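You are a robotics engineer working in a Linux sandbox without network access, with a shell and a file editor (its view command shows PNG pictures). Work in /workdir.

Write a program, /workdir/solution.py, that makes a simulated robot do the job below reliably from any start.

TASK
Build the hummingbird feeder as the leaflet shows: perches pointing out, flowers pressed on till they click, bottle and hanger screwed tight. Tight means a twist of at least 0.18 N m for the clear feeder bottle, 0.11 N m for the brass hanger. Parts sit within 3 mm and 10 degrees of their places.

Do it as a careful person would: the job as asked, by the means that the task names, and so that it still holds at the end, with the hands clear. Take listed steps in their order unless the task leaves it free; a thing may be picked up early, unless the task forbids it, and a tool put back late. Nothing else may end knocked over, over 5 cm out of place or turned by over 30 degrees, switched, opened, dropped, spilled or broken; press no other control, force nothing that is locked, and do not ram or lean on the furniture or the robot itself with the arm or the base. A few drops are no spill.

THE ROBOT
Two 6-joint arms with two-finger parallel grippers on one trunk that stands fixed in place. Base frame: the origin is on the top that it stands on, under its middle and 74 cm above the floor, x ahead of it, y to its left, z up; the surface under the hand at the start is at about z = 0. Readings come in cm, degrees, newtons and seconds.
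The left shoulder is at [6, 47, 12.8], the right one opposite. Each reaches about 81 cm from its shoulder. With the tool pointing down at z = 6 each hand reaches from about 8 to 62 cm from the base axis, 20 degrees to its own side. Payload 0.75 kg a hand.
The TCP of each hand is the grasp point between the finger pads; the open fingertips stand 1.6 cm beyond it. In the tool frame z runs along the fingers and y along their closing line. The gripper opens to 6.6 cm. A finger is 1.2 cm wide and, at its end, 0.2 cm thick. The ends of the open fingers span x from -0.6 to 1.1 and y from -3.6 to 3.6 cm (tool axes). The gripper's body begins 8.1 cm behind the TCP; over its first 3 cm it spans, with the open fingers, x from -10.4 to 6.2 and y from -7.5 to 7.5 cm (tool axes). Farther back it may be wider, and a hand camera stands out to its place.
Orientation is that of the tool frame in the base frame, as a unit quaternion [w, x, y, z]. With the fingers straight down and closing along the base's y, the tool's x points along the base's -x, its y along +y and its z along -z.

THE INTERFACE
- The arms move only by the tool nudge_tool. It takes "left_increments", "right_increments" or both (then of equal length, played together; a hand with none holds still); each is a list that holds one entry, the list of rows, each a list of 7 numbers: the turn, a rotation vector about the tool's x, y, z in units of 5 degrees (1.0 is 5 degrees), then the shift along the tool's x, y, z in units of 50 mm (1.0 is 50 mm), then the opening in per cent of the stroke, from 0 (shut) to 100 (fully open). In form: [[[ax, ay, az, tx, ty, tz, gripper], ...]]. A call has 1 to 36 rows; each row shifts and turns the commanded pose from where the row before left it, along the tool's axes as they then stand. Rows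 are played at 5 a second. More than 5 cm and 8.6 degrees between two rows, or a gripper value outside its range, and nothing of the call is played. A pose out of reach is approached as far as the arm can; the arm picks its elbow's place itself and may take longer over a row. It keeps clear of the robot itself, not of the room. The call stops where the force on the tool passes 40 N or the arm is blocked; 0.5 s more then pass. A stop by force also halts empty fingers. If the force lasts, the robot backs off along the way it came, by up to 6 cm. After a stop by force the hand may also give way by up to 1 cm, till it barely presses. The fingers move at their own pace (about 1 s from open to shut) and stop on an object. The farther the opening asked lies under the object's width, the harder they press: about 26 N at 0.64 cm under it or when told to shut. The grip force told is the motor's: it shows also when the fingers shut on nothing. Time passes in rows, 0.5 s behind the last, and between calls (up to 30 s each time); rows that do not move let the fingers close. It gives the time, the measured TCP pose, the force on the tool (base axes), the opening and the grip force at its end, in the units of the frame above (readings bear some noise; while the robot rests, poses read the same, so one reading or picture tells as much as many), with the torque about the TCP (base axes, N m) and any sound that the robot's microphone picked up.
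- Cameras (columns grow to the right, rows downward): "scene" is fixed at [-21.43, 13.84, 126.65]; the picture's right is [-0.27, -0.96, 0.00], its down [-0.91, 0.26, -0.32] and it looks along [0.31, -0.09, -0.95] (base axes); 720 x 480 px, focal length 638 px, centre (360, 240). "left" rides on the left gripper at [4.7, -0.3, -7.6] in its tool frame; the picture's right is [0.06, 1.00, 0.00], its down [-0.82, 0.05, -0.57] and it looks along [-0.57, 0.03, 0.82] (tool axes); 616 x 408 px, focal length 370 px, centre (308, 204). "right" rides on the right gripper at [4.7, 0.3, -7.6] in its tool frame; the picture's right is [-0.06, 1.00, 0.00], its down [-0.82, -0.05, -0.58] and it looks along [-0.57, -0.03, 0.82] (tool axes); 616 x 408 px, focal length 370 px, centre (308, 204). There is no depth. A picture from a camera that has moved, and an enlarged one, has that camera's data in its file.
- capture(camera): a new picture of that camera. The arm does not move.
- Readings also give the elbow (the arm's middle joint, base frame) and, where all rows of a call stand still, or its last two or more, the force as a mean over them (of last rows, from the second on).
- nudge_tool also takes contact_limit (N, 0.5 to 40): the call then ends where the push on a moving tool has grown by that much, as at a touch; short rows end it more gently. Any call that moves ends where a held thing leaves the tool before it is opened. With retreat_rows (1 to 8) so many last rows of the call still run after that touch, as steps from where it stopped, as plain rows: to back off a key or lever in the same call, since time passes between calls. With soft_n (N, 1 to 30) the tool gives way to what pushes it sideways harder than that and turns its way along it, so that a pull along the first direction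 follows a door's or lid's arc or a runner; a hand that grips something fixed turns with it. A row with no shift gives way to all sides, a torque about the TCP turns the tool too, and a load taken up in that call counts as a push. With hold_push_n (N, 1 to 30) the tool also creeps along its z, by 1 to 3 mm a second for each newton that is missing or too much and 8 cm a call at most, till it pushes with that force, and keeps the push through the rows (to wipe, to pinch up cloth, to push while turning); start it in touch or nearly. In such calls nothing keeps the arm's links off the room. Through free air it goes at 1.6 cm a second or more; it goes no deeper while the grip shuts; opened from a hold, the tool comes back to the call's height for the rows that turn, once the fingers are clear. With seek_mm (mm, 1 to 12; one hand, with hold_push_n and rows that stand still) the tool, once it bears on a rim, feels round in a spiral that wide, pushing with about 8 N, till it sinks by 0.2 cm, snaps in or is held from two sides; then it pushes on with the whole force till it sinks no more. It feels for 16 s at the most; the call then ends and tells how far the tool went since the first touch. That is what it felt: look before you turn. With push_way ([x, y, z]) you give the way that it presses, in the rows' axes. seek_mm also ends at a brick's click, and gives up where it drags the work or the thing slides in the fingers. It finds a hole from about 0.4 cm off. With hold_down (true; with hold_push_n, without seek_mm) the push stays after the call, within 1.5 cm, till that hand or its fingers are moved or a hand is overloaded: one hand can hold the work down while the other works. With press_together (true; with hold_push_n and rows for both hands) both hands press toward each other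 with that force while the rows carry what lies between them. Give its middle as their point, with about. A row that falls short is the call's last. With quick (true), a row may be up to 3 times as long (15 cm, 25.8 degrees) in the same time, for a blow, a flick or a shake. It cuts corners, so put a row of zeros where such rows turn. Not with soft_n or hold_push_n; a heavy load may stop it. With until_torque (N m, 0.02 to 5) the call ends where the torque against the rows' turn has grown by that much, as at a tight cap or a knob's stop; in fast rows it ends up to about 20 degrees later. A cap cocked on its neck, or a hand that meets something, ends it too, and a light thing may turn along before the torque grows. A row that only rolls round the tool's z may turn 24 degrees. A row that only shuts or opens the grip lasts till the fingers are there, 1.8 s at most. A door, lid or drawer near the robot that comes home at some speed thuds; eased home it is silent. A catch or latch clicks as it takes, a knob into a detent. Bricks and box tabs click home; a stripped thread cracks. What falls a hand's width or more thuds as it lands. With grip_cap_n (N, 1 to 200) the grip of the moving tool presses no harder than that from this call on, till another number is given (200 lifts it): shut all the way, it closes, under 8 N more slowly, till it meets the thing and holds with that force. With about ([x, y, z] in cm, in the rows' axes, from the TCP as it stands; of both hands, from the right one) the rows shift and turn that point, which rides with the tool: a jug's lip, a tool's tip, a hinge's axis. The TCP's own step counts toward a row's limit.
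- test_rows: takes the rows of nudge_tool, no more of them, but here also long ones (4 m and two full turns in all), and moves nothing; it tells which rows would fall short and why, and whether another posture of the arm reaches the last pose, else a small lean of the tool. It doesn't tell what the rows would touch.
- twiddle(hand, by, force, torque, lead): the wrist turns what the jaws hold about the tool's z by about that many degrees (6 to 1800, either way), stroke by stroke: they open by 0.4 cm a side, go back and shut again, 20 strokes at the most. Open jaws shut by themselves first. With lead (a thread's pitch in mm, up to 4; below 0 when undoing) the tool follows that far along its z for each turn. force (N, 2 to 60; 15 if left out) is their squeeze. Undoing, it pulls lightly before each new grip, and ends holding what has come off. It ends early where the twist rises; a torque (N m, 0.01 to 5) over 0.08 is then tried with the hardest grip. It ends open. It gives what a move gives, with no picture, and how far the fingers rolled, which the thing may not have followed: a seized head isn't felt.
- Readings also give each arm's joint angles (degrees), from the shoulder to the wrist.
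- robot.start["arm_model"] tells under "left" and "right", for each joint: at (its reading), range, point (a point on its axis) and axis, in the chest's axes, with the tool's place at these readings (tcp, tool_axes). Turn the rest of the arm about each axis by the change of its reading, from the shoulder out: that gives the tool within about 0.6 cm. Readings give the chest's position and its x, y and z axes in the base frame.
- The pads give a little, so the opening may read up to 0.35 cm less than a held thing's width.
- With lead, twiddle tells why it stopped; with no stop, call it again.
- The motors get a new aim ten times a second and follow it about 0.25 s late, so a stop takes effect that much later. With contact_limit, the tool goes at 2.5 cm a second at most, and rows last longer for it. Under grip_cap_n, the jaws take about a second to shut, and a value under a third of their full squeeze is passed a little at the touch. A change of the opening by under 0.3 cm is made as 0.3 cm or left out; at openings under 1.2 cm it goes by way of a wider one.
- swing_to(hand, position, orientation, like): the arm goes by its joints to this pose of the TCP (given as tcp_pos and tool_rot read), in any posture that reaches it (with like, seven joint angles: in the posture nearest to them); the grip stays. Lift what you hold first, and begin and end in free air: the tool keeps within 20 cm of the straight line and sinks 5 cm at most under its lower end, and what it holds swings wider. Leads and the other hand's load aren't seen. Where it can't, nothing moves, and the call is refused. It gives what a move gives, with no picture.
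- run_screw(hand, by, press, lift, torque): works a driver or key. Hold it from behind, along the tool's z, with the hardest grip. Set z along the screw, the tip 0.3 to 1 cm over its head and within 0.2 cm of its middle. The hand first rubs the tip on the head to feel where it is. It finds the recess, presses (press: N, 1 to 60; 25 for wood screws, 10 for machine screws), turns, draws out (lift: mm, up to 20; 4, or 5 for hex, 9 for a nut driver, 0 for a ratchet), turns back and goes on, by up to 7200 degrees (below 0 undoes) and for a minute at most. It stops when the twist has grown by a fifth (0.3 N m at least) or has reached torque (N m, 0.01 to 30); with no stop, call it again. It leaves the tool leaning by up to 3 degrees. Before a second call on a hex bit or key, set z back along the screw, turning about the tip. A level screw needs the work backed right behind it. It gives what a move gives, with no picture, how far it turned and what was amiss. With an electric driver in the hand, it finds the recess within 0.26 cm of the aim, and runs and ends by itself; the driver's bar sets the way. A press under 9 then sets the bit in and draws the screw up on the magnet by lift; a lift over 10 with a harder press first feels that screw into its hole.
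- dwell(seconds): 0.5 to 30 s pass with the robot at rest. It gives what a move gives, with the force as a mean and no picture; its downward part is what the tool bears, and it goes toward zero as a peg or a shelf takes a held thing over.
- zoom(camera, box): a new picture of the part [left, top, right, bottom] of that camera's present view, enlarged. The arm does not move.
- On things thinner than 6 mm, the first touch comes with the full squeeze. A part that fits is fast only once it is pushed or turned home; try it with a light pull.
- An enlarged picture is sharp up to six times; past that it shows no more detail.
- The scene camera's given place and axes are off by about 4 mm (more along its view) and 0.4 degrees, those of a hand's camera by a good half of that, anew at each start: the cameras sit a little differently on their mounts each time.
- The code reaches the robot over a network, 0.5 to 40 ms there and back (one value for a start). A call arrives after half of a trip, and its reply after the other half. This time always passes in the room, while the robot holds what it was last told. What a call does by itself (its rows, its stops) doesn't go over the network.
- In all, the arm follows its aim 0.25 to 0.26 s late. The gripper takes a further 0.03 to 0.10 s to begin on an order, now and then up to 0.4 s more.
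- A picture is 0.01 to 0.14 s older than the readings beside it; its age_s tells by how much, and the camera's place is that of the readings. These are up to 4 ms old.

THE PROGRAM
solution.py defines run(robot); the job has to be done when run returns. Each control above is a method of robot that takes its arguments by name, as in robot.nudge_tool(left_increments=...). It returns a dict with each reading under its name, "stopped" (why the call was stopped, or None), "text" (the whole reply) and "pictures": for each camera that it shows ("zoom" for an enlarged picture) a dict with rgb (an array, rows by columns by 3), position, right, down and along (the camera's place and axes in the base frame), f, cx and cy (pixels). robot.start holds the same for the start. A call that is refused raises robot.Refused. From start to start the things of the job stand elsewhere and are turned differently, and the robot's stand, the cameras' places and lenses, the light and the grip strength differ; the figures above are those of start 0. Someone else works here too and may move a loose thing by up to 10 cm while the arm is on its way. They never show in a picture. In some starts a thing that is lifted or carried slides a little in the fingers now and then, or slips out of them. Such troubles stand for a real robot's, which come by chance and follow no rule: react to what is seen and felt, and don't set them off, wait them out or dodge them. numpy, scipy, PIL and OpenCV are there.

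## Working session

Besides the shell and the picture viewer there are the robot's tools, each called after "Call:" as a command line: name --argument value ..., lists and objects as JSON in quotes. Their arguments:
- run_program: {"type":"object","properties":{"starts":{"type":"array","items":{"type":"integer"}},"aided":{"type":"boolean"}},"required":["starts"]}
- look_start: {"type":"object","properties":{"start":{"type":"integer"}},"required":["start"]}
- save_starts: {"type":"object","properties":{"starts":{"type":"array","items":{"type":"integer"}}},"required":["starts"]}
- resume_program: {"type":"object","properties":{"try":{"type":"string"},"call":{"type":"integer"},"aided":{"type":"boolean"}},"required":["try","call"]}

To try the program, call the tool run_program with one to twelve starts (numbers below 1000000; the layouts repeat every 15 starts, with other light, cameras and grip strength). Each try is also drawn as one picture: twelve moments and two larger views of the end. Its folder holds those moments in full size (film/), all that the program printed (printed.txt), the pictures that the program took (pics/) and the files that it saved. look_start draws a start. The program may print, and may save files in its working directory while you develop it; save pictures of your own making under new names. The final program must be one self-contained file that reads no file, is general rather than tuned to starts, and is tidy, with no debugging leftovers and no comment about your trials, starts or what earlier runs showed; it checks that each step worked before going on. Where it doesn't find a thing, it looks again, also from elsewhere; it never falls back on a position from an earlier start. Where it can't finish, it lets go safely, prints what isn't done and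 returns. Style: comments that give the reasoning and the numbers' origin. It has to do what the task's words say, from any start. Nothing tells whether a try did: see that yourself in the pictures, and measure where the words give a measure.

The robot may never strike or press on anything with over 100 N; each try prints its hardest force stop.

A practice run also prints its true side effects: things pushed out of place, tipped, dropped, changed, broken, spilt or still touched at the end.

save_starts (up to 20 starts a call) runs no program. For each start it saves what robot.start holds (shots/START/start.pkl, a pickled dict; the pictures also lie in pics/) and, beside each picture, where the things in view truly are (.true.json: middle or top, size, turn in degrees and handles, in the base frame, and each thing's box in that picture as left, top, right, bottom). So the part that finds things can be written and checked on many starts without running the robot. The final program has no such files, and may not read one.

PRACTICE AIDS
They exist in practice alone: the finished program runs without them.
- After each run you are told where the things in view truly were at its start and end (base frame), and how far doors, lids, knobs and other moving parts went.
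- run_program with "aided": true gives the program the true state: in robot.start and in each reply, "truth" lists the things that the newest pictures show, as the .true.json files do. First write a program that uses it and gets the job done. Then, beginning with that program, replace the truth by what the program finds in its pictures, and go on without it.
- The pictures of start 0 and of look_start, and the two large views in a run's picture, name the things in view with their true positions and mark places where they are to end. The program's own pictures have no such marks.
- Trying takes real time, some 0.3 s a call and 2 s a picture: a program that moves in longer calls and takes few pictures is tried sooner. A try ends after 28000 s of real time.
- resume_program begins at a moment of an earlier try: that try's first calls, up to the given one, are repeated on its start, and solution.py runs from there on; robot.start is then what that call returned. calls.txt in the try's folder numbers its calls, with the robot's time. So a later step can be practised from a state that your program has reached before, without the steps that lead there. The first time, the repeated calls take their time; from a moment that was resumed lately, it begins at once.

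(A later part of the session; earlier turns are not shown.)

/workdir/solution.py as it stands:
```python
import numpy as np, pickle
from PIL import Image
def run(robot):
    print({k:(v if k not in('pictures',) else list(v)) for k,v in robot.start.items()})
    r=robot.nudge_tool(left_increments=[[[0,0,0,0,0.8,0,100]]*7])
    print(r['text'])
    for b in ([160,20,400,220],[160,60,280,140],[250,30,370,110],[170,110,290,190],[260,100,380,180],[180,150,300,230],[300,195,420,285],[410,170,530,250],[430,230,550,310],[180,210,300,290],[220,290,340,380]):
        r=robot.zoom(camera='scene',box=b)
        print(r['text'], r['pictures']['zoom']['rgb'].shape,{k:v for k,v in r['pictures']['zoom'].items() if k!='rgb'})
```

View /workdir/runs/002_start0/pics/002_zoom.png

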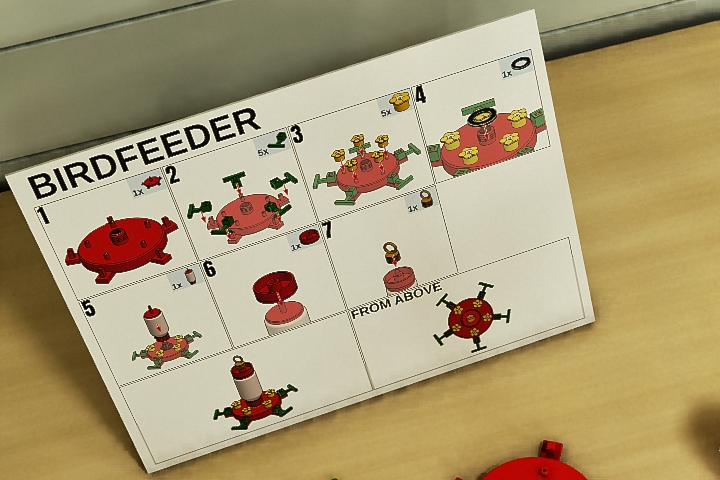

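View /workdir/runs/002_start0/pics/003_zoom.png

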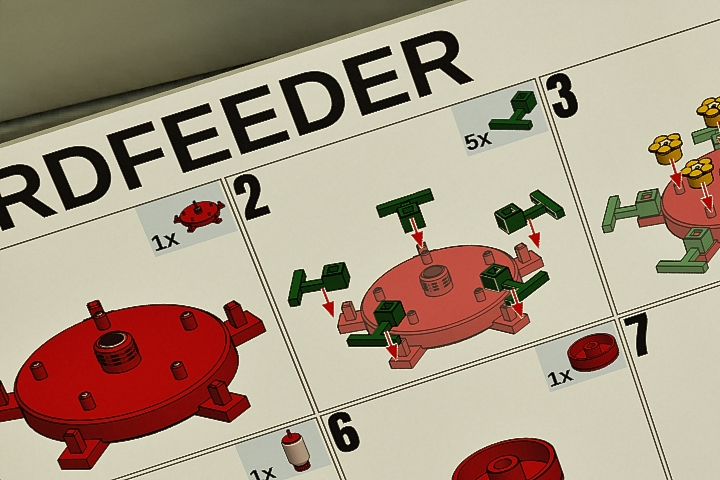

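View /workdir/runs/002_start0/pics/004_zoom.png

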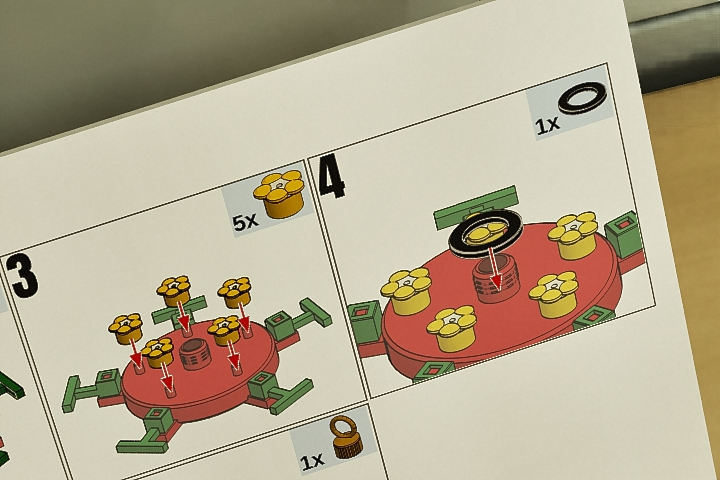

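View /workdir/runs/002_start0/pics/005_zoom.png

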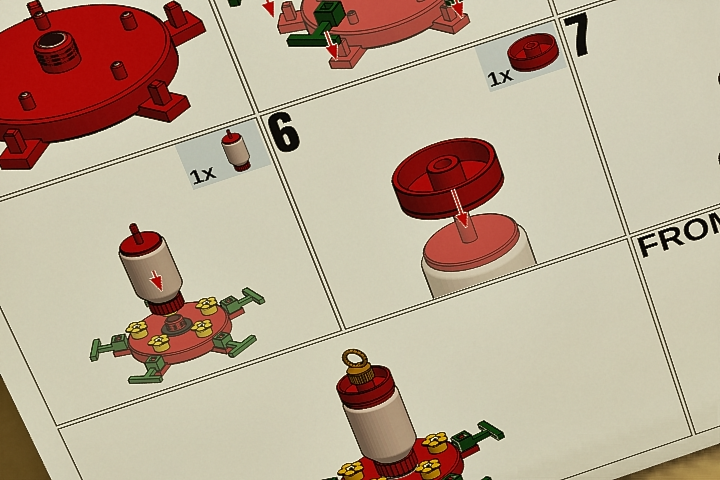

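View /workdir/runs/002_start0/pics/006_zoom.png

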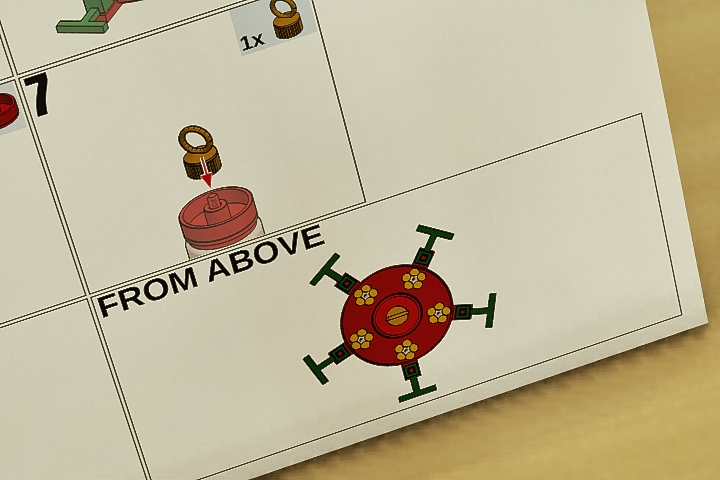

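View /workdir/runs/002_start0/pics/008_zoom.png

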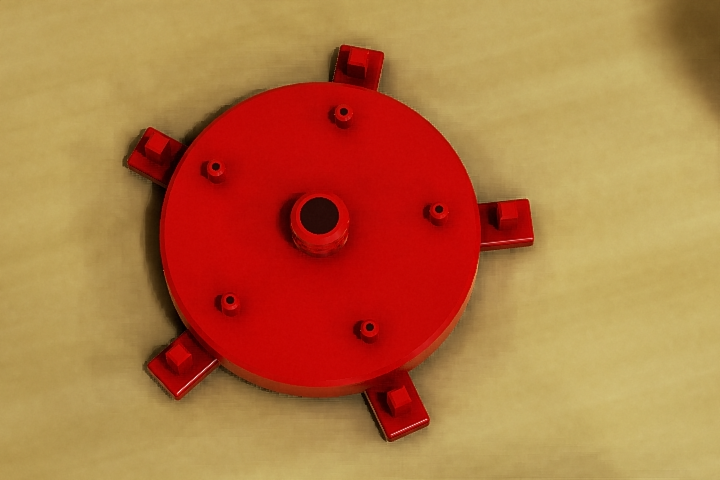

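View /workdir/runs/002_start0/pics/009_zoom.png

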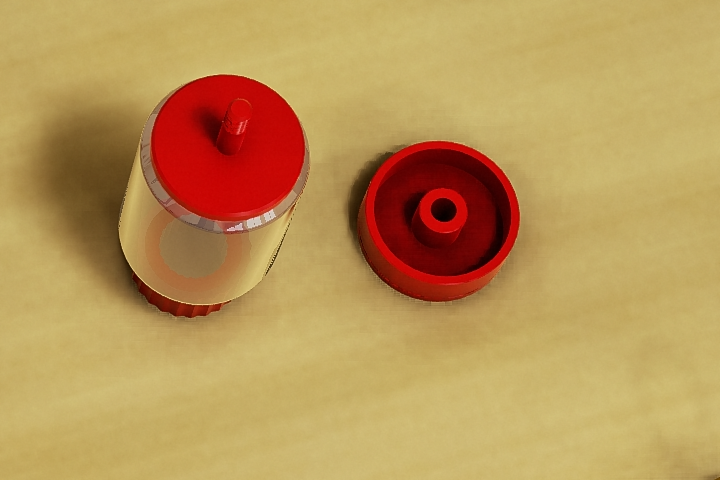

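View /workdir/runs/002_start0/pics/010_zoom.png

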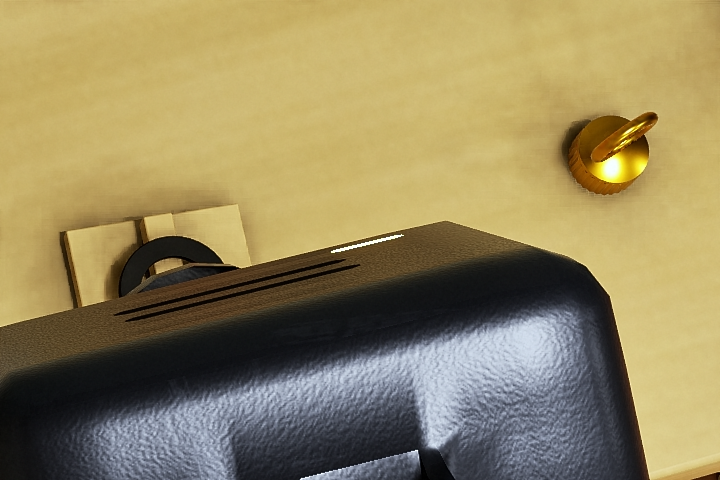

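View /workdir/runs/002_start0/pics/011_zoom.png

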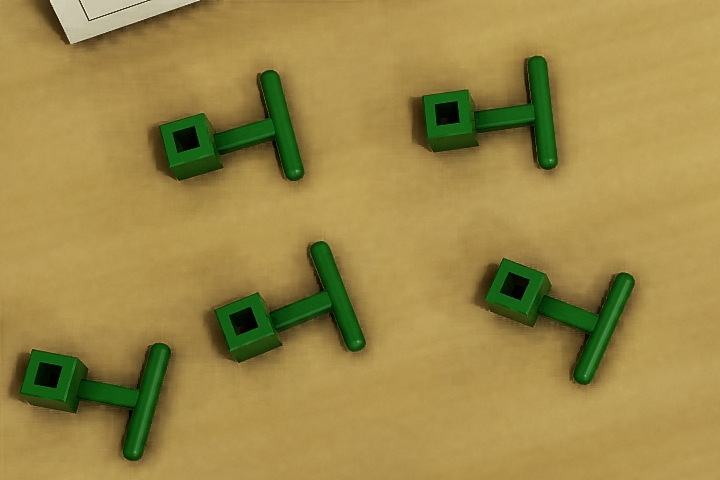

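View /workdir/runs/002_start0/pics/012_zoom.png

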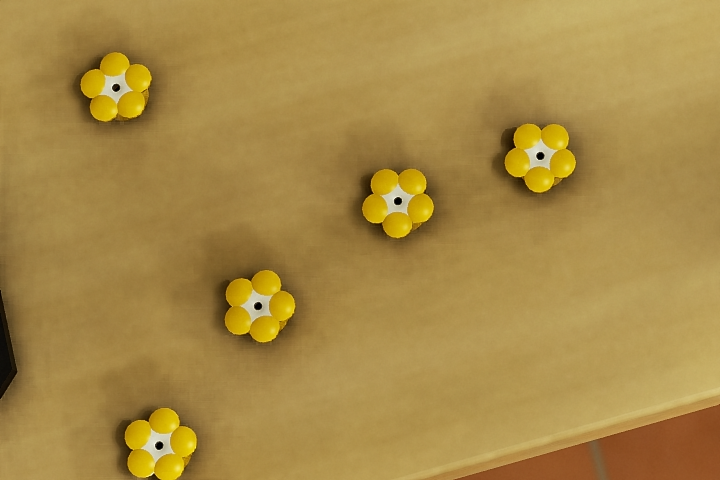

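View /workdir/runs/002_start0/film.png

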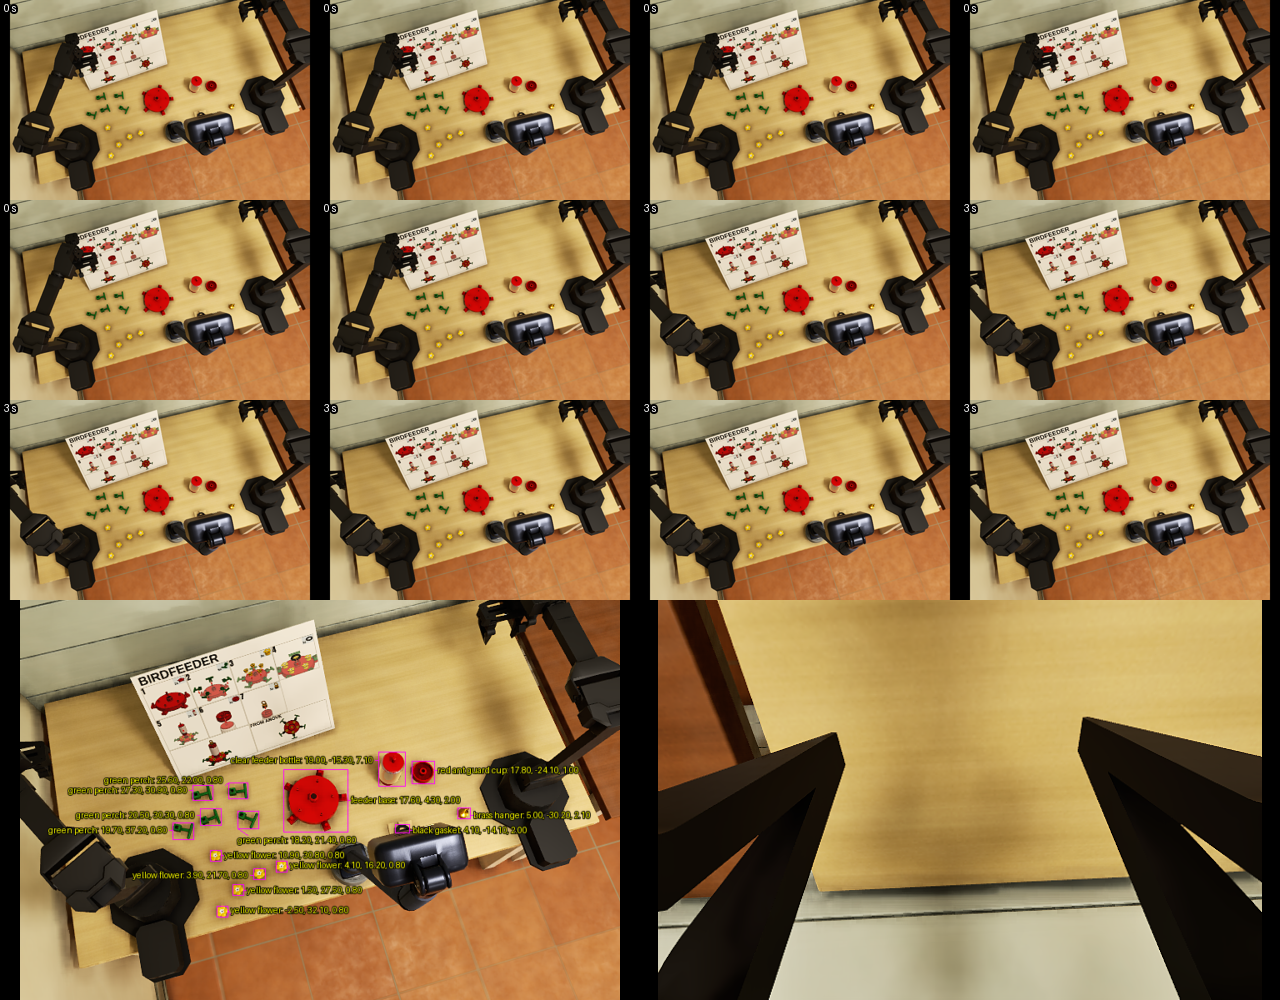

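```bash
cd /workdir; mkdir -p dev; cat > dev/mont.py <<'EOF'
import sys
from PIL import Image, ImageDraw
def mont(files,out,cols,w=None,labels=None):
    ims=[Image.open(f).convert('RGB') if isinstance(f,str) else f for f in files]
    if w: ims=[i.resize((w,int(i.height*w/i.width)),Image.LANCZOS) for i in ims]
    W=max(i.width for i in ims);H=max(i.height for i in ims)
    rows=(len(ims)+cols-1)//cols
    M=Image.new('RGB',(W*cols,H*rows))
    d=ImageDraw.Draw(M)
    for k,i in enumerate(ims):
        M.paste(i,((k%cols)*W,(k//cols)*H))
        t=labels[k] if labels else (files[k].split('/')[-1] if isinstance(files[k],str) else str(k))
        d.rectangle([(k%cols)*W,(k//cols)*H,(k%cols)*W+6*len(t)+4,(k//cols)*H+12],fill=(0,0,0))
        d.text(((k%cols)*W+2,(k//cols)*H),t,fill=(255,255,255))
    M.save(out)
if __name__=='__main__':
    mont(sys.argv[4:],sys.argv[1],int(sys.argv[2]),int(sys.argv[3]) or None)
EOF
python3 - <<'EOF'
import sys; sys.path.insert(0,'dev')
from mont import mont
import json,pickle,numpy as np
mont([f'shots/{i}/pics/000_scene.png' for i in range(0,8)],'dev/m1.png',3,620,[str(i) for i in range(8)])
mont([f'shots/{i}/pics/000_scene.png' for i in range(8,15)],'dev/m2.png',3,620,[str(i) for i in range(8,15)])
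for i in range(15):
    s=pickle.load(open(f'shots/{i}/start.pkl','rb'))
    t=json.load(open(f'shots/{i}/pics/000_scene.true.json'))['things']
    print('==',i,s['left_tcp_pos'],s['right_tcp_pos'],s['chest position'],s['pictures']['scene']['position'],s['pictures']['scene']['f'], s['arm_model']['left']['point'][1], s['arm_model']['right']['point'][1])
    d={}
    for x in t: d.setdefault(x['name'],[]).append((x['centre'],x['yaw'],x['size']))
    for k,v in d.items(): print('  ',k,v[0][2],[(a[0],a[1],a[2],y) for a,y,_ in v])
EOF
```

```text
== 0 [30.82, 32.45, 24.79] [39.53, -47.02, 20.36] [-0.01, 0.01, 12.79] [-21.43  13.84 126.65] 637.8 [6.0, 47.0, 0.0] [6.0, -47.0, 0.0]
   feeder base [16.3, 15.5, 4.0] [(17.6, 4.3, 2.0, -81.0)]
   green perch [4.3, 4.2, 1.6] [(18.2, 21.4, 0.8, -127.0), (20.5, 30.3, 0.8, -82.0), (19.7, 37.2, 0.8, -117.0), (25.6, 22.0, 0.8, -97.0), (27.3, 30.9, 0.8, -88.0)]
   black gasket [3.8, 3.8, 0.4] [(4.1, -14.1, 2.0, -96.0)]
   red ant guard cup [5.4, 5.4, 2.0] [(17.8, -24.1, 1.0, -79.0)]
   yellow flower [2.6, 2.6, 1.6] [(4.1, 16.2, 0.8, -125.0), (10.9, 30.8, 0.8, -80.0), (-2.5, 32.1, 0.8, -96.0), (3.9, 21.7, 0.8, -123.0), (1.5, 27.5, 0.8, -105.0)]
   clear feeder bottle [5.6, 5.6, 14.2] [(19.0, -15.3, 7.1, -120.0)]
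   brass hanger [2.8, 2.4, 4.2] [(5.0, -30.2, 2.1, -73.0)]
   leaflet [42.0, 19.3, 26.5] [(43.6, 15.5, 13.3, -85.0)]
== 1 [36.78, 43.78, 24.88] [28.94, 0.72, 21.38] [-0.0, 0.02, 12.8] [-29.29  55.9   95.45] 659.4 [6.0, 47.0, 0.0] [6.0, -47.0, 0.0]
   feeder base [16.3, 15.5, 4.0] [(17.4, 4.5, 2.0, -60.0)]
   green perch [4.3, 4.2, 1.6] [(16.7, 22.0, 0.8, -88.0), (18.1, 29.4, 0.8, -83.0), (10.8, 31.7, 0.8, -89.0), (32.6, 16.9, 0.8, -71.0), (33.7, 25.4, 0.8, -117.0)]
   black gasket [3.8, 3.8, 0.4] [(-0.2, -15.4, 2.0, -108.0)]
   red ant guard cup [5.4, 5.4, 2.0] [(22.5, -24.5, 1.0, -104.0)]
   yellow flower [2.6, 2.6, 1.6] [(-1.3, 21.5, 0.8, -71.0), (3.4, 24.3, 0.8, -89.0), (2.0, 30.3, 0.8, -81.0), (3.0, 14.4, 0.8, -91.0), (9.9, 22.9, 0.8, -88.0)]
   clear feeder bottle [5.6, 5.6, 14.2] [(30.0, -15.7, 7.1, -67.0)]
   leaflet [42.0, 19.3, 26.5] [(48.8, -11.6, 13.3, -92.0)]
   gasket rest [6.0, 6.0, 1.8] [(-0.2, -15.4, 0.9, -108.0)]
== 2 [33.66, 46.94, 24.42] [39.57, -46.99, 20.34] [-0.0, 0.01, 12.8] [-42.57  45.27 147.5 ] 659.4 [6.0, 47.0, 0.0] [6.0, -47.0, 0.0]
   feeder base [16.3, 15.5, 4.0] [(20.1, 4.9, 2.0, -105.0)]
   green perch [4.3, 4.2, 1.6] [(18.6, 21.5, 0.8, -102.0), (10.0, 33.8, 0.8, -109.0), (31.1, 36.9, 0.8, -79.0), (27.3, 20.1, 0.8, -49.0), (18.6, 34.7, 0.8, -118.0)]
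   black gasket [3.8, 3.8, 0.4] [(4.0, -11.8, 2.0, -103.0)]
   red ant guard cup [5.4, 5.4, 2.0] [(1.8, -23.4, 1.0, -57.0)]
   yellow flower [2.6, 2.6, 1.6] [(-1.5, 13.6, 0.8, -98.0), (2.8, 18.5, 0.8, -89.0), (4.3, 33.4, 0.8, -80.0), (9.4, 19.8, 0.8, -66.0), (13.4, 27.7, 0.8, -77.0)]
   clear feeder bottle [5.6, 5.6, 14.2] [(24.1, -18.1, 7.1, -91.0)]
   brass hanger [2.8, 2.4, 4.2] [(-1.4, -30.6, 2.1, -80.0)]
== 3 [33.76, 39.86, 30.94] [39.56, -46.9, 20.35] [0.01, -0.01, 12.79] [-51.31  41.11  84.39] 627.0 [6.0, 47.0, 0.0] [6.0, -47.0, 0.0]
   feeder base [16.3, 15.5, 4.0] [(17.4, 5.7, 2.0, -114.0)]
   green perch [4.3, 4.2, 1.6] [(21.0, 21.4, 0.8, -98.0), (18.1, 29.5, 0.8, -88.0), (25.4, 36.8, 0.8, -59.0), (31.8, 21.6, 0.8, -95.0), (30.2, 28.7, 0.8, -86.0)]
   black gasket [3.8, 3.8, 0.4] [(3.3, -18.2, 2.0, -69.0)]
   red ant guard cup [5.4, 5.4, 2.0] [(14.7, -30.7, 1.0, -95.0)]
   yellow flower [2.6, 2.6, 1.6] [(3.2, 9.0, 0.8, -104.0), (3.7, 19.7, 0.8, -94.0), (-0.6, 24.9, 0.8, -67.0), (11.4, 19.9, 0.8, -82.0), (10.5, 28.7, 0.8, -116.0)]
   clear feeder bottle [5.6, 5.6, 14.2] [(20.3, -20.0, 7.1, -68.0)]
   brass hanger [2.8, 2.4, 4.2] [(6.8, -30.2, 2.1, -98.0)]
   leaflet [42.0, 19.3, 26.5] [(51.5, -7.1, 13.3, -88.0)]
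== 4 [39.75, 45.28, 26.98] [39.58, -47.06, 20.33] [-0.0, 0.02, 12.8] [-45.51  47.39  92.39] 651.1 [6.0, 47.0, 0.0] [6.0, -47.0, 0.0]
   feeder base [16.3, 15.5, 4.0] [(16.5, 5.2, 2.0, -75.0)]
   green perch [4.3, 4.2, 1.6] [(16.7, 22.3, 0.8, -106.0), (18.7, 29.7, 0.8, -82.0), (12.1, 34.3, 0.8, -100.0), (35.3, 20.6, 0.8, -104.0), (30.1, 28.9, 0.8, -74.0)]
   black gasket [3.8, 3.8, 0.4] [(2.8, -11.0, 2.0, -58.0)]
   red ant guard cup [5.4, 5.4, 2.0] [(21.8, -25.3, 1.0, -100.0)]
   yellow flower [2.6, 2.6, 1.6] [(-1.3, 11.0, 0.8, -66.0), (0.6, 19.6, 0.8, -93.0), (1.1, 25.9, 0.8, -105.0), (7.4, 19.8, 0.8, -89.0), (6.2, 25.3, 0.8, -94.0)]
   clear feeder bottle [5.6, 5.6, 14.2] [(23.7, -13.6, 7.1, -102.0)]
   brass hanger [2.8, 2.4, 4.2] [(6.5, -28.5, 2.1, -62.0)]
   leaflet [42.0, 19.3, 26.5] [(47.7, -8.1, 13.3, -83.0)]
== 5 [32.77, 47.54, 25.28] [39.56, -46.94, 20.36] [-0.01, 0.0, 12.78] [-51.77  39.36  95.4 ] 659.4 [6.0, 47.0, 0.0] [6.0, -47.0, 0.0]
   feeder base [16.3, 15.5, 4.0] [(17.0, 5.4, 2.0, -76.0)]
   green perch [4.3, 4.2, 1.6] [(18.8, 21.4, 0.8, -119.0), (15.4, 31.2, 0.8, -93.0), (21.0, 39.5, 0.8, -68.0), (34.8, 21.6, 0.8, -116.0), (27.7, 22.7, 0.8, -76.0)]
   black gasket [3.8, 3.8, 0.4] [(3.1, -17.2, 2.0, -60.0)]
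   yellow flower [2.6, 2.6, 1.6] [(2.4, 20.6, 0.8, -115.0), (2.9, 27.2, 0.8, -93.0), (4.8, 35.4, 0.8, -96.0), (-1.0, 12.7, 0.8, -75.0), (10.4, 22.2, 0.8, -87.0)]
   clear feeder bottle [5.6, 5.6, 14.2] [(19.4, -11.3, 7.1, -66.0)]
   brass hanger [2.8, 2.4, 4.2] [(18.2, -18.8, 2.1, -75.0)]
   leaflet [42.0, 19.3, 26.5] [(43.1, -7.1, 13.3, -91.0)]
== 6 [26.53, 35.76, 29.04] [39.52, -47.08, 20.34] [0.01, -0.0, 12.8] [-10.53   1.36  64.1 ] 269.3 [6.0, 47.0, 0.0] [6.0, -47.0, 0.0]
   feeder base [16.3, 15.5, 4.0] [(16.7, 2.2, 2.0, -79.0)]
   green perch [4.3, 4.2, 1.6] [(17.8, 19.6, 0.8, -118.0), (12.6, 32.3, 0.8, -84.0), (19.0, 42.2, 0.8, -71.0), (27.7, 22.2, 0.8, -77.0), (23.2, 33.8, 0.8, -92.0)]
   black gasket [3.8, 3.8, 0.4] [(3.8, -15.9, 2.0, -64.0)]
   red ant guard cup [5.4, 5.4, 2.0] [(10.1, -25.4, 1.0, -55.0)]
   yellow flower [2.6, 2.6, 1.6] [(-1.2, 7.5, 0.8, -73.0), (4.4, 20.1, 0.8, -71.0), (-0.6, 32.3, 0.8, -71.0), (0.5, 12.4, 0.8, -115.0), (18.1, 25.6, 0.8, -95.0)]
   clear feeder bottle [5.6, 5.6, 14.2] [(19.4, -15.4, 7.1, -104.0)]
   brass hanger [2.8, 2.4, 4.2] [(-1.0, -28.5, 2.1, -93.0)]
   leaflet [42.0, 19.3, 26.5] [(44.6, 5.6, 13.3, -92.0)]
== 7 [26.53, 37.34, 33.51] [39.51, -47.01, 20.36] [-0.01, 0.0, 12.81] [-10.42  -0.77  64.1 ] 292.4 [6.0, 47.0, 0.0] [6.0, -47.0, 0.0]
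   feeder base [16.3, 15.5, 4.0] [(14.1, -0.4, 2.0, -87.0)]
   green perch [4.3, 4.2, 1.6] [(15.9, 19.8, 0.8, -106.0), (19.9, 29.9, 0.8, -54.0), (26.7, 38.8, 0.8, -71.0), (23.3, 21.2, 0.8, -68.0), (32.7, 22.7, 0.8, -128.0)]
   black gasket [3.8, 3.8, 0.4] [(2.0, -16.6, 2.0, -103.0)]
   red ant guard cup [5.4, 5.4, 2.0] [(16.6, -28.0, 1.0, -95.0)]
   yellow flower [2.6, 2.6, 1.6] [(5.7, 12.5, 0.8, -56.0), (12.2, 13.8, 0.8, -65.0), (-0.6, 29.7, 0.8, -78.0), (-1.7, 17.2, 0.8, -120.0), (5.2, 18.2, 0.8, -114.0)]
   clear feeder bottle [5.6, 5.6, 14.2] [(14.4, -18.7, 7.1, -76.0)]
   brass hanger [2.8, 2.4, 4.2] [(-2.6, -24.1, 2.1, -96.0)]
   leaflet [42.0, 19.3, 26.5] [(40.0, -6.6, 13.3, -91.0)]
== 8 [39.65, 46.96, 27.12] [35.81, -39.09, 27.81] [0.0, -0.0, 12.79] [ 63.51  -5.2  128.61] 659.4 [6.0, 47.0, 0.0] [6.0, -47.0, 0.0]
   feeder base [16.3, 15.5, 4.0] [(15.5, -2.8, 2.0, 87.0)]
   green perch [4.3, 4.2, 1.6] [(3.7, -12.3, 0.8, 93.0), (11.2, -28.6, 0.8, 95.0), (17.5, -38.0, 0.8, 105.0), (6.8, -19.7, 0.8, 120.0), (4.4, -32.5, 0.8, 98.0)]
   black gasket [3.8, 3.8, 0.4] [(25.7, 15.6, 2.0, 100.0)]
   red ant guard cup [5.4, 5.4, 2.0] [(20.9, 31.7, 1.0, 105.0)]
   yellow flower [2.6, 2.6, 1.6] [(27.8, -15.4, 0.8, 81.0), (31.4, -25.7, 0.8, 87.0), (32.2, -20.2, 0.8, 95.0), (17.7, -15.7, 0.8, 106.0), (19.4, -24.4, 0.8, 105.0)]
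   clear feeder bottle [5.6, 5.6, 14.2] [(14.8, 18.3, 7.1, 86.0)]
   brass hanger [2.8, 2.4, 4.2] [(27.4, 29.6, 2.1, 97.0)]
   gasket rest [6.0, 6.0, 1.8] [(25.7, 15.6, 0.9, 100.0)]
== 9 [32.32, 47.9, 26.75] [39.56, -47.07, 20.37] [-0.01, 0.0, 12.79] [-27.29  51.52 151.04] 659.4 [6.0, 47.0, 0.0] [6.0, -47.0, 0.0]
   feeder base [16.3, 15.5, 4.0] [(16.7, 4.3, 2.0, -99.0)]
   green perch [4.3, 4.2, 1.6] [(20.6, 18.1, 0.8, -123.0), (12.9, 31.8, 0.8, -99.0), (20.7, 30.7, 0.8, -84.0), (27.9, 19.8, 0.8, -78.0), (28.2, 32.5, 0.8, -98.0)]
   black gasket [3.8, 3.8, 0.4] [(6.8, -16.3, 2.0, -58.0)]
   red ant guard cup [5.4, 5.4, 2.0] [(26.9, -19.6, 1.0, -86.0)]
   yellow flower [2.6, 2.6, 1.6] [(0.1, 14.0, 0.8, -116.0), (4.7, 19.5, 0.8, -111.0), (-2.6, 30.5, 0.8, -98.0), (12.4, 19.9, 0.8, -107.0), (3.1, 24.7, 0.8, -101.0)]
   clear feeder bottle [5.6, 5.6, 14.2] [(21.3, -11.4, 7.1, -96.0)]
   brass hanger [2.8, 2.4, 4.2] [(-2.4, -18.6, 2.1, -103.0)]
   leaflet [42.0, 19.3, 26.5] [(43.2, 14.6, 13.3, -94.0)]
== 10 [34.6, 37.04, 24.55] [39.55, -46.92, 20.3] [-0.01, 0.0, 12.81] [-10.64   1.73  64.1 ] 285.8 [6.0, 47.0, 0.0] [6.0, -47.0, 0.0]
   feeder base [16.3, 15.5, 4.0] [(16.1, 7.1, 2.0, -98.0)]
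   green perch [4.3, 4.2, 1.6] [(18.3, 21.9, 0.8, -94.0), (20.8, 28.5, 0.8, -74.0), (22.5, 39.8, 0.8, -66.0), (27.1, 20.7, 0.8, -79.0), (38.5, 25.0, 0.8, -67.0)]
   black gasket [3.8, 3.8, 0.4] [(9.1, -9.8, 2.0, -104.0)]
   red ant guard cup [5.4, 5.4, 2.0] [(9.8, -21.6, 1.0, -87.0)]
   yellow flower [2.6, 2.6, 1.6] [(-0.3, 9.9, 0.8, -69.0), (3.6, 26.3, 0.8, -120.0), (9.9, 34.5, 0.8, -115.0), (4.0, 20.9, 0.8, -93.0), (8.9, 24.6, 0.8, -83.0)]
   clear feeder bottle [5.6, 5.6, 14.2] [(17.8, -19.3, 7.1, -103.0)]
   brass hanger [2.8, 2.4, 4.2] [(-1.1, -23.5, 2.1, -99.0)]
   leaflet [42.0, 19.3, 26.5] [(45.1, -7.8, 13.3, -103.0)]
== 11 [33.66, 42.6, 28.18] [39.56, -46.87, 20.36] [0.0, 0.01, 12.8] [-68.16  31.39  79.65] 659.4 [6.0, 47.0, 0.0] [6.0, -47.0, 0.0]
   feeder base [16.3, 15.5, 4.0] [(18.6, 0.6, 2.0, -75.0)]
   green perch [4.3, 4.2, 1.6] [(15.9, 17.5, 0.8, -88.0), (20.4, 23.9, 0.8, -87.0), (17.4, 32.2, 0.8, -106.0), (24.9, 15.2, 0.8, -103.0), (29.8, 31.4, 0.8, -114.0)]
   black gasket [3.8, 3.8, 0.4] [(6.6, -19.6, 2.0, -102.0)]
   red ant guard cup [5.4, 5.4, 2.0] [(17.5, -17.7, 1.0, -122.0)]
   yellow flower [2.6, 2.6, 1.6] [(-0.9, 12.4, 0.8, -70.0), (2.2, 18.9, 0.8, -97.0), (3.8, 31.9, 0.8, -119.0), (8.4, 16.9, 0.8, -72.0), (6.9, 23.3, 0.8, -111.0)]
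   clear feeder bottle [5.6, 5.6, 14.2] [(26.6, -14.8, 7.1, -114.0)]
   brass hanger [2.8, 2.4, 4.2] [(-2.5, -29.4, 2.1, -107.0)]
== 12 [27.33, 36.68, 28.01] [39.54, -47.02, 20.31] [-0.01, 0.01, 12.8] [-24.35  50.54  94.75] 565.3 [6.0, 47.0, 0.0] [6.0, -47.0, 0.0]
   feeder base [16.3, 15.5, 4.0] [(17.4, -0.3, 2.0, -87.0)]
   green perch [4.3, 4.2, 1.6] [(18.2, 17.2, 0.8, -94.0), (10.0, 28.6, 0.8, -113.0), (29.0, 34.1, 0.8, -85.0), (34.5, 14.7, 0.8, -90.0), (41.0, 14.4, 0.8, -99.0)]
   red ant guard cup [5.4, 5.4, 2.0] [(16.0, -33.5, 1.0, -101.0)]
   yellow flower [2.6, 2.6, 1.6] [(-0.1, 16.1, 0.8, -67.0), (3.1, 8.7, 0.8, -127.0), (-1.3, 22.9, 0.8, -72.0), (8.5, 12.0, 0.8, -110.0), (11.4, 22.5, 0.8, -102.0)]
   clear feeder bottle [5.6, 5.6, 14.2] [(21.1, -13.9, 7.1, -99.0)]
   brass hanger [2.8, 2.4, 4.2] [(14.1, -22.9, 2.1, -58.0)]
   leaflet [42.0, 19.3, 26.5] [(46.3, -13.8, 13.3, -95.0)]
== 13 [27.51, 39.63, 29.57] [39.57, -47.11, 20.37] [-0.01, -0.01, 12.82] [-221.09 -284.45   74.98] 659.4 [6.0, 47.0, 0.0] [6.0, -47.0, 0.0]
   feeder base [16.3, 15.5, 4.0] [(14.4, 5.9, 2.0, -89.0)]
   green perch [4.3, 4.2, 1.6] [(27.1, 17.0, 0.8, -89.0), (26.8, 34.3, 0.8, -72.0)]
   clear feeder bottle [5.6, 5.6, 14.2] [(18.3, -7.9, 7.1, -91.0)]
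== 14 [27.97, 31.19, 34.08] [39.58, -46.97, 20.35] [-0.02, 0.0, 12.82] [-30.5   44.48 107.87] 486.2 [6.0, 47.0, 0.0] [6.0, -47.0, 0.0]
   feeder base [16.3, 15.5, 4.0] [(15.0, 1.5, 2.0, -99.0)]
   green perch [4.3, 4.2, 1.6] [(16.4, 19.7, 0.8, -106.0), (19.1, 28.3, 0.8, -78.0), (19.7, 41.5, 0.8, -101.0), (24.3, 17.8, 0.8, -77.0), (30.7, 30.9, 0.8, -72.0)]
   black gasket [3.8, 3.8, 0.4] [(5.4, -18.5, 2.0, -84.0)]
   red ant guard cup [5.4, 5.4, 2.0] [(22.4, -29.4, 1.0, -75.0)]
   yellow flower [2.6, 2.6, 1.6] [(-0.4, 14.3, 0.8, -64.0), (-0.3, 26.4, 0.8, -106.0), (2.9, 31.9, 0.8, -72.0), (10.0, 13.9, 0.8, -86.0), (10.6, 29.4, 0.8, -124.0)]
   clear feeder bottle [5.6, 5.6, 14.2] [(16.6, -18.8, 7.1, -66.0)]
   leaflet [42.0, 19.3, 26.5] [(47.2, 0.5, 13.3, -100.0)]
```

View /workdir/dev/m1.png

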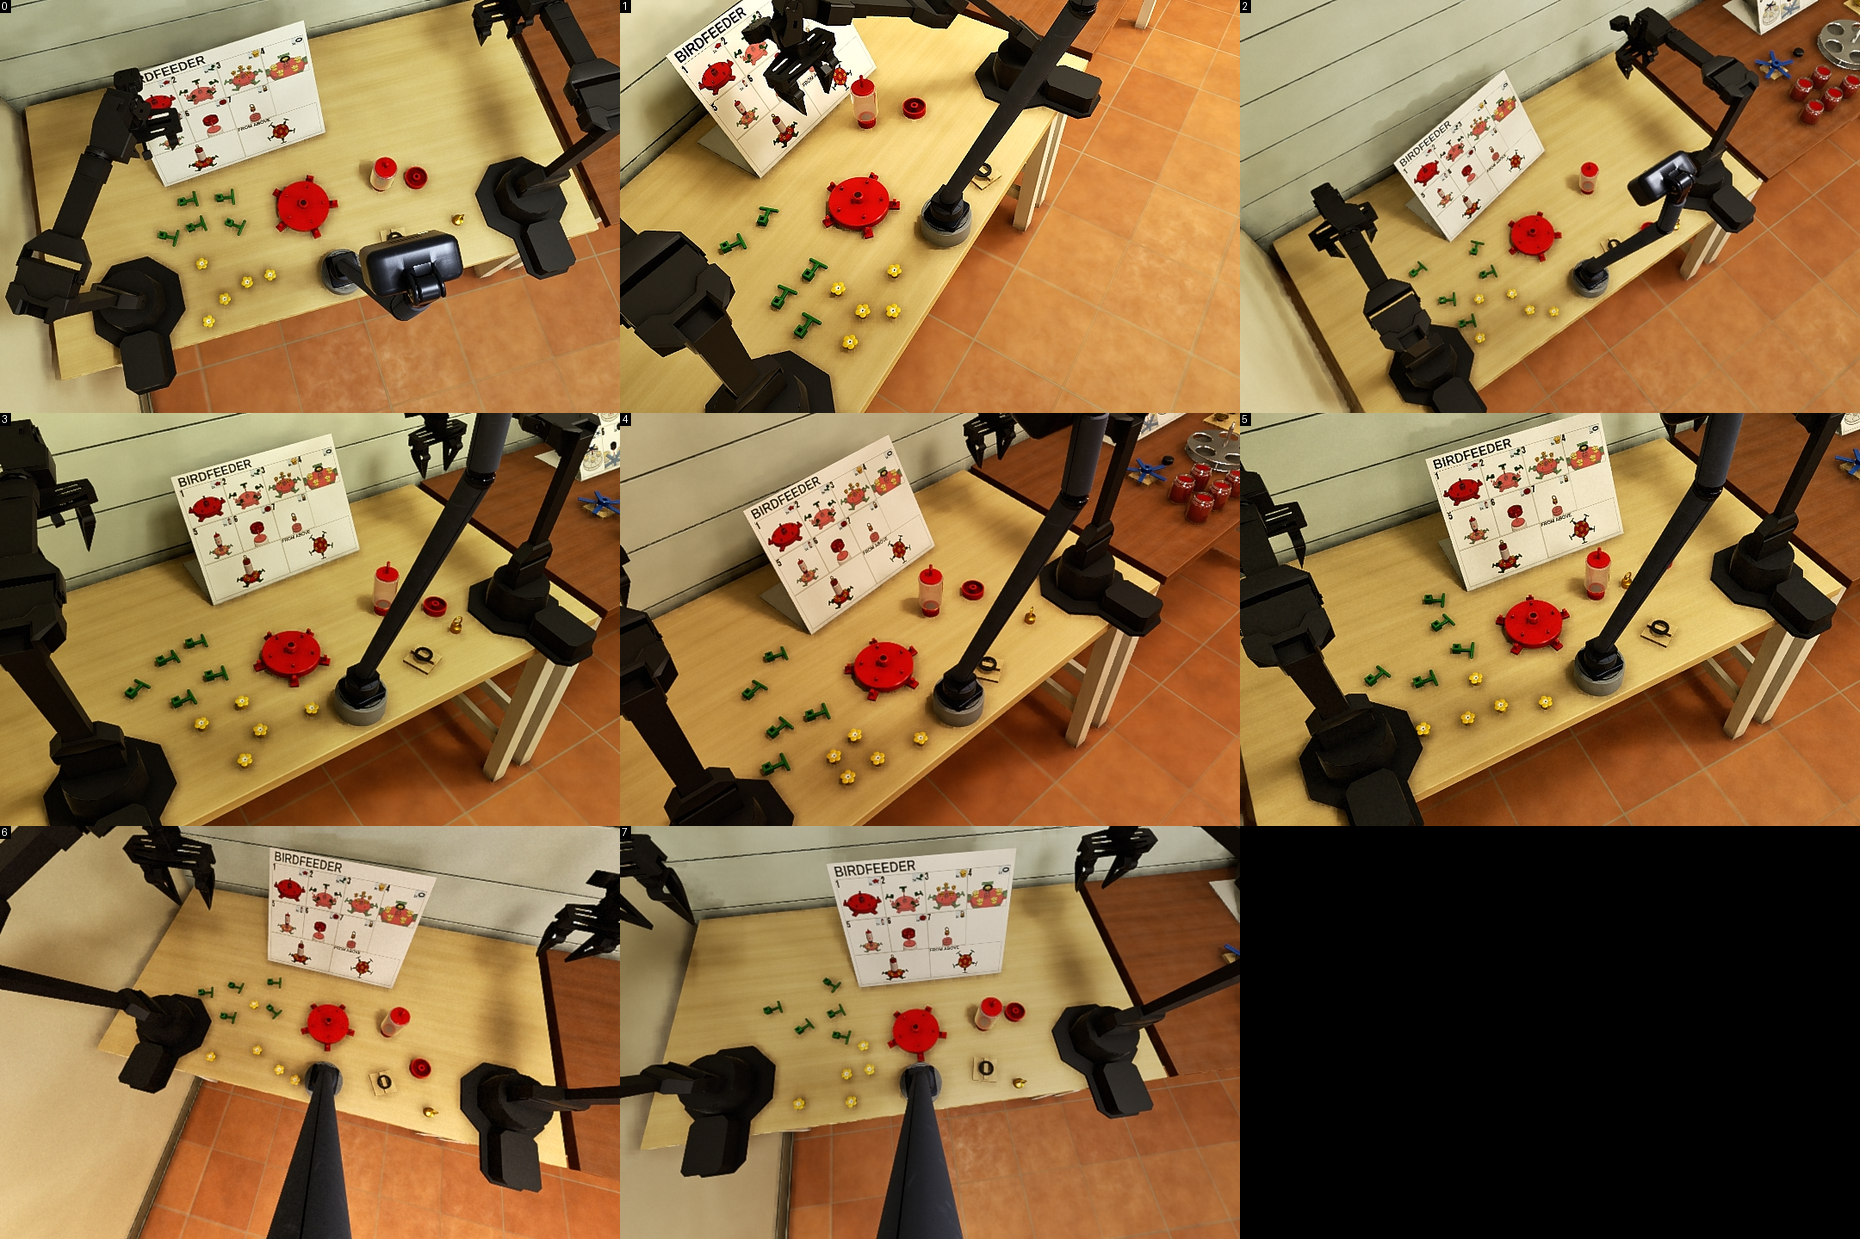

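View /workdir/dev/m2.png

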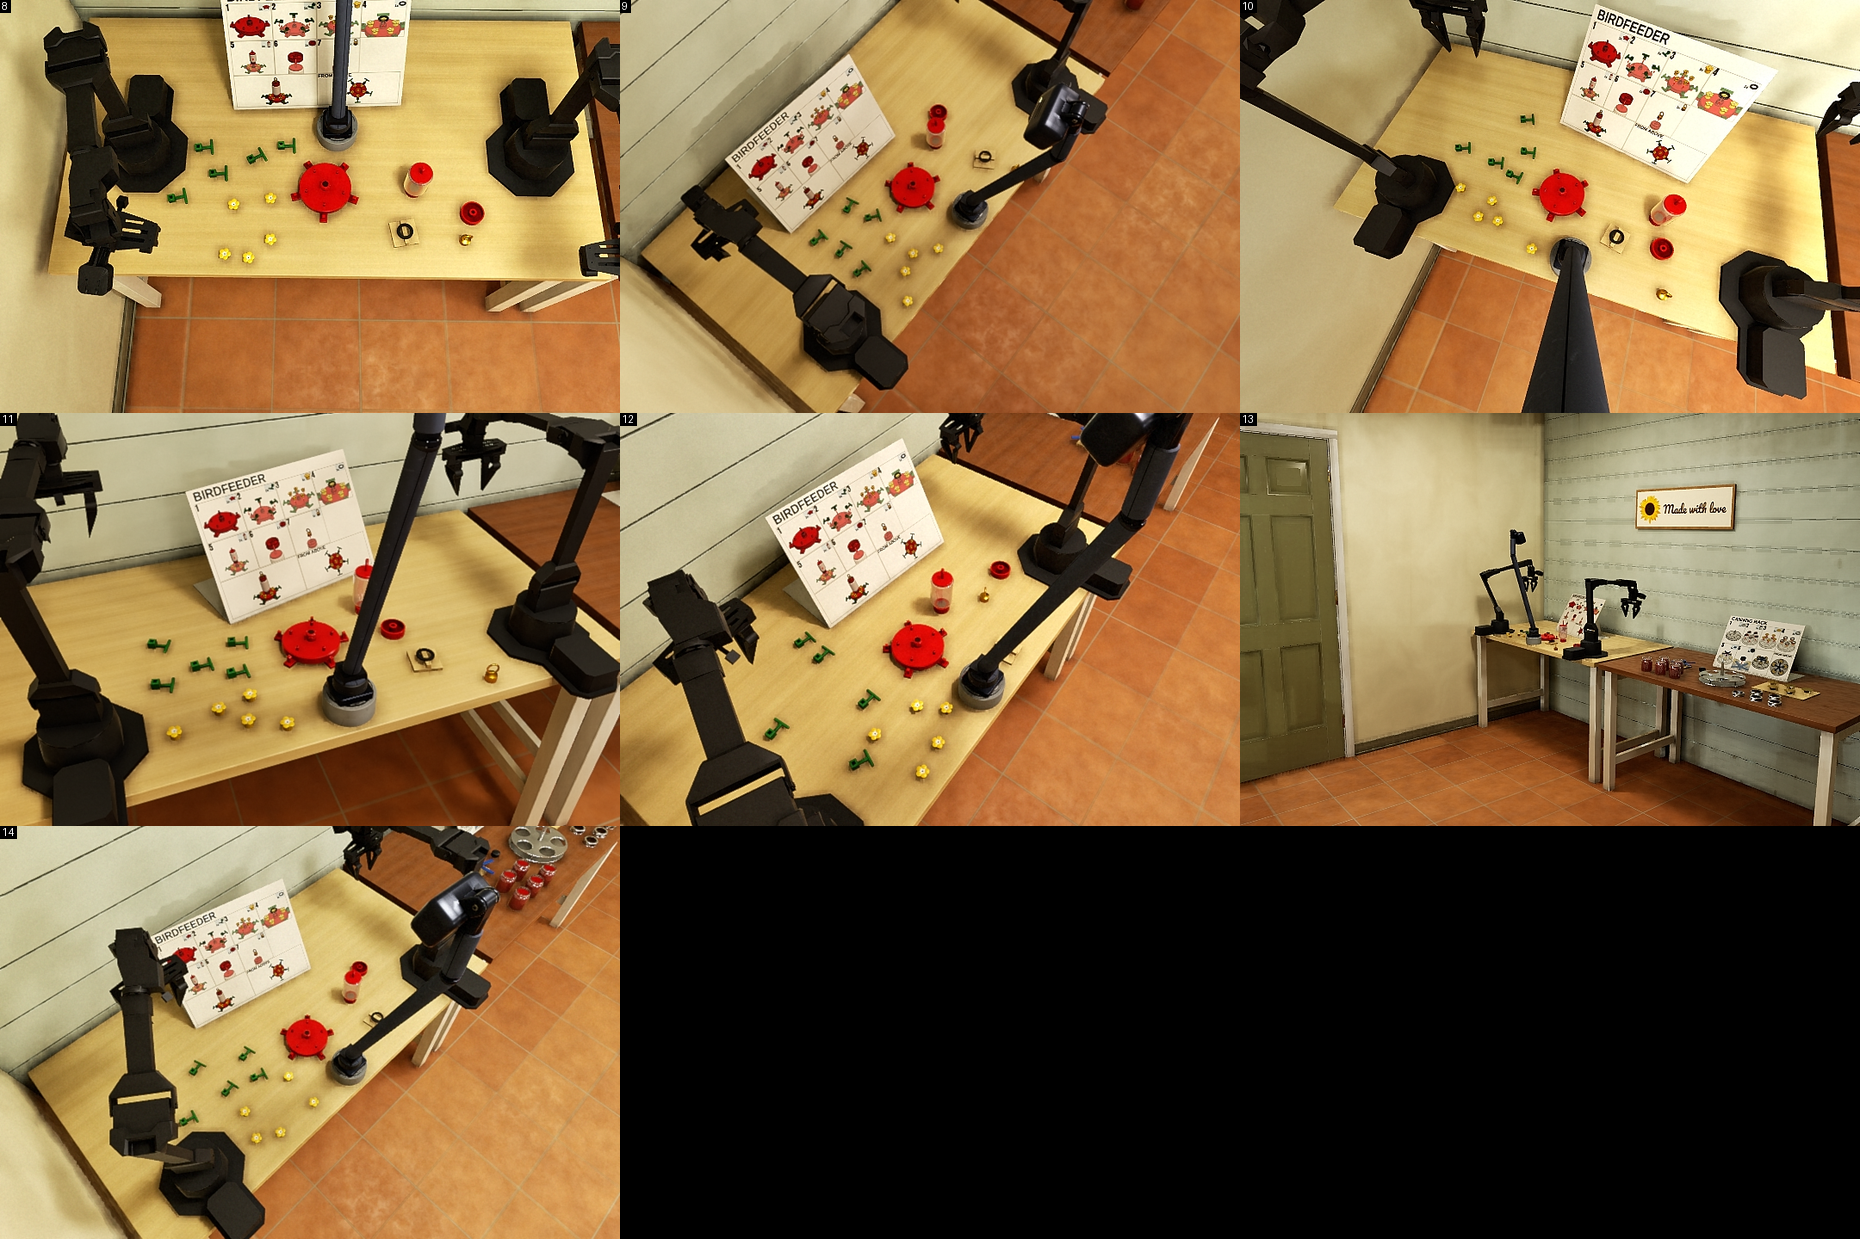

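```bash
cd /workdir; cat > dev/xlib.py <<'EOF'
import numpy as np, pickle, time, os
from scipy.spatial.transform import Rotation as Rot
np.set_printoptions(precision=2, suppress=True, linewidth=160)
LOG=[]
def quatR(q): return Rot.from_quat([q[1],q[2],q[3],q[0]]).as_matrix()
def rv(v): return Rot.from_rotvec(np.radians(v)).as_matrix()
def down(yaw,pitch=0,roll=0):
    # yaw: azimuth of the tool's -x (the way the camera looks); pitch>0 turns the camera toward straight down
    return rv([0,0,yaw])@np.diag([-1.,1,-1])@rv([0,pitch,0])@rv([roll,0,0])
class Arm:
    def __init__(s,robot,side):
        s.r=robot;s.side=side;s.take(robot.start);s.cp=s.p.copy();s.cR=s.R.copy();s.g=100
    def take(s,r):
        k=s.side+'_'
        s.p=np.array(r[k+'tcp_pos']);s.R=quatR(r[k+'tool_rot']);s.q=np.array(r[k+'joint angles']);s.F=np.array(r[k+'ft_force']);s.M=np.array(r[k+'moment']);s.w=r[k+'gripper_width'];s.last=r
    def rows(s,p,R,g=None,step=3.,astep=7.,n=None):
        g=s.g if g is None else g
        d=np.array(p,float)-s.cp; w=Rot.from_matrix(s.cR.T@R).as_rotvec()
        n=n or int(max(1,np.ceil(np.linalg.norm(d)/step),np.ceil(np.degrees(np.linalg.norm(w))/astep)))
        out=[];Rk=s.cR
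        for i in range(n):
            out.append([*(np.degrees(w)/n/5),*(Rk.T@d/n/5),g]);Rk=Rk@Rot.from_rotvec(w/n).as_matrix()
        s.cp=np.array(p,float);s.cR=R.copy();s.g=g
        return [[float(x) for x in r] for r in out]
    def play(s,rows,**kw):
        for i in range(0,len(rows),36):
            r=s.r.nudge_tool(**{s.side+'_increments':[rows[i:i+36]]},**kw);s.take(r)
            LOG.append(dict(side=s.side,cp=s.cp.copy(),cR=s.cR.copy(),kw=kw,r={k:v for k,v in r.items() if k!='pictures'}))
            if r['stopped']: print('STOP',r['stopped']);break
        return r
    def go(s,p,R=None,g=None,step=3.,astep=7.,n=None,**kw):
        return s.play(s.rows(p,s.cR if R is None else R,g,step,astep,n),**kw)
    def err(s):
        return s.p-s.cp, np.degrees(Rot.from_matrix(s.R@s.cR.T).as_rotvec())
    def show(s,t=''):
        e=s.err();print(t,s.side,'cmd',s.cp,'err',e[0],e[1],'q',s.q,'F',s.F,'w',s.w)
    def snap(s,tag,box=None,cam=None):
        cam=cam or s.side
        r=s.r.zoom(camera=cam,box=box) if box else s.r.capture(camera=cam)
        pic=r['pictures']['zoom' if box else cam]
        LOG.append(dict(side=s.side,tag=tag,cam=cam,pic=pic,cp=s.cp.copy(),cR=s.cR.copy(),p=s.p,R=s.R,q=s.q,w=s.w,r={k:v for k,v in r.items() if k!='pictures'}))
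        return pic
def save(): pickle.dump(LOG,open('log.pkl','wb'))
EOF
cat > dev/x1.py <<'EOF'
def run(robot):
    t0=time.time()
    print(os.getcwd(), os.path.exists('/workdir/dev/xlib.py'), os.cpu_count())
    L=Arm(robot,'left');Rr=Arm(robot,'right')
    for i in range(2): L.go(L.cp);L.show('zero')
    L.go([20,20,25],down(-60));L.show()
    L.go([17.6,8,12],down(-76));L.show()
    for i in range(2): L.go(L.cp);L.show('zero')
    for ax in range(3):
        for sg,n in ((1,6),(-1,9),(1,3)):
            for i in range(n):
                d=np.zeros(3);d[ax]=.1*sg
                L.go(L.cp+d);L.show('s%d'%ax)
    print('real',time.time()-t0,L.last['time']);t0=time.time()
    r=robot.capture(camera='left');print(r['text'],list(r))
    print('real',time.time()-t0)
    L.snap('base')
    L.go([17.6,6,8],down(-76));L.show();L.snap('base')
    L.go([17.6,6,8],down(-76),g=30);L.show();L.snap('base')
    L.go([17.6,6,8],down(-76),g=0);L.show();L.snap('base')
    print(robot.test_rows(left_increments=[[[0,0,0,3.0,0,0,0],[0,0,0,0,-2,0,0]]])['text'])
    save()
EOF
cat dev/xlib.py dev/x1.py > solution.py
```

```text
(no output)
```

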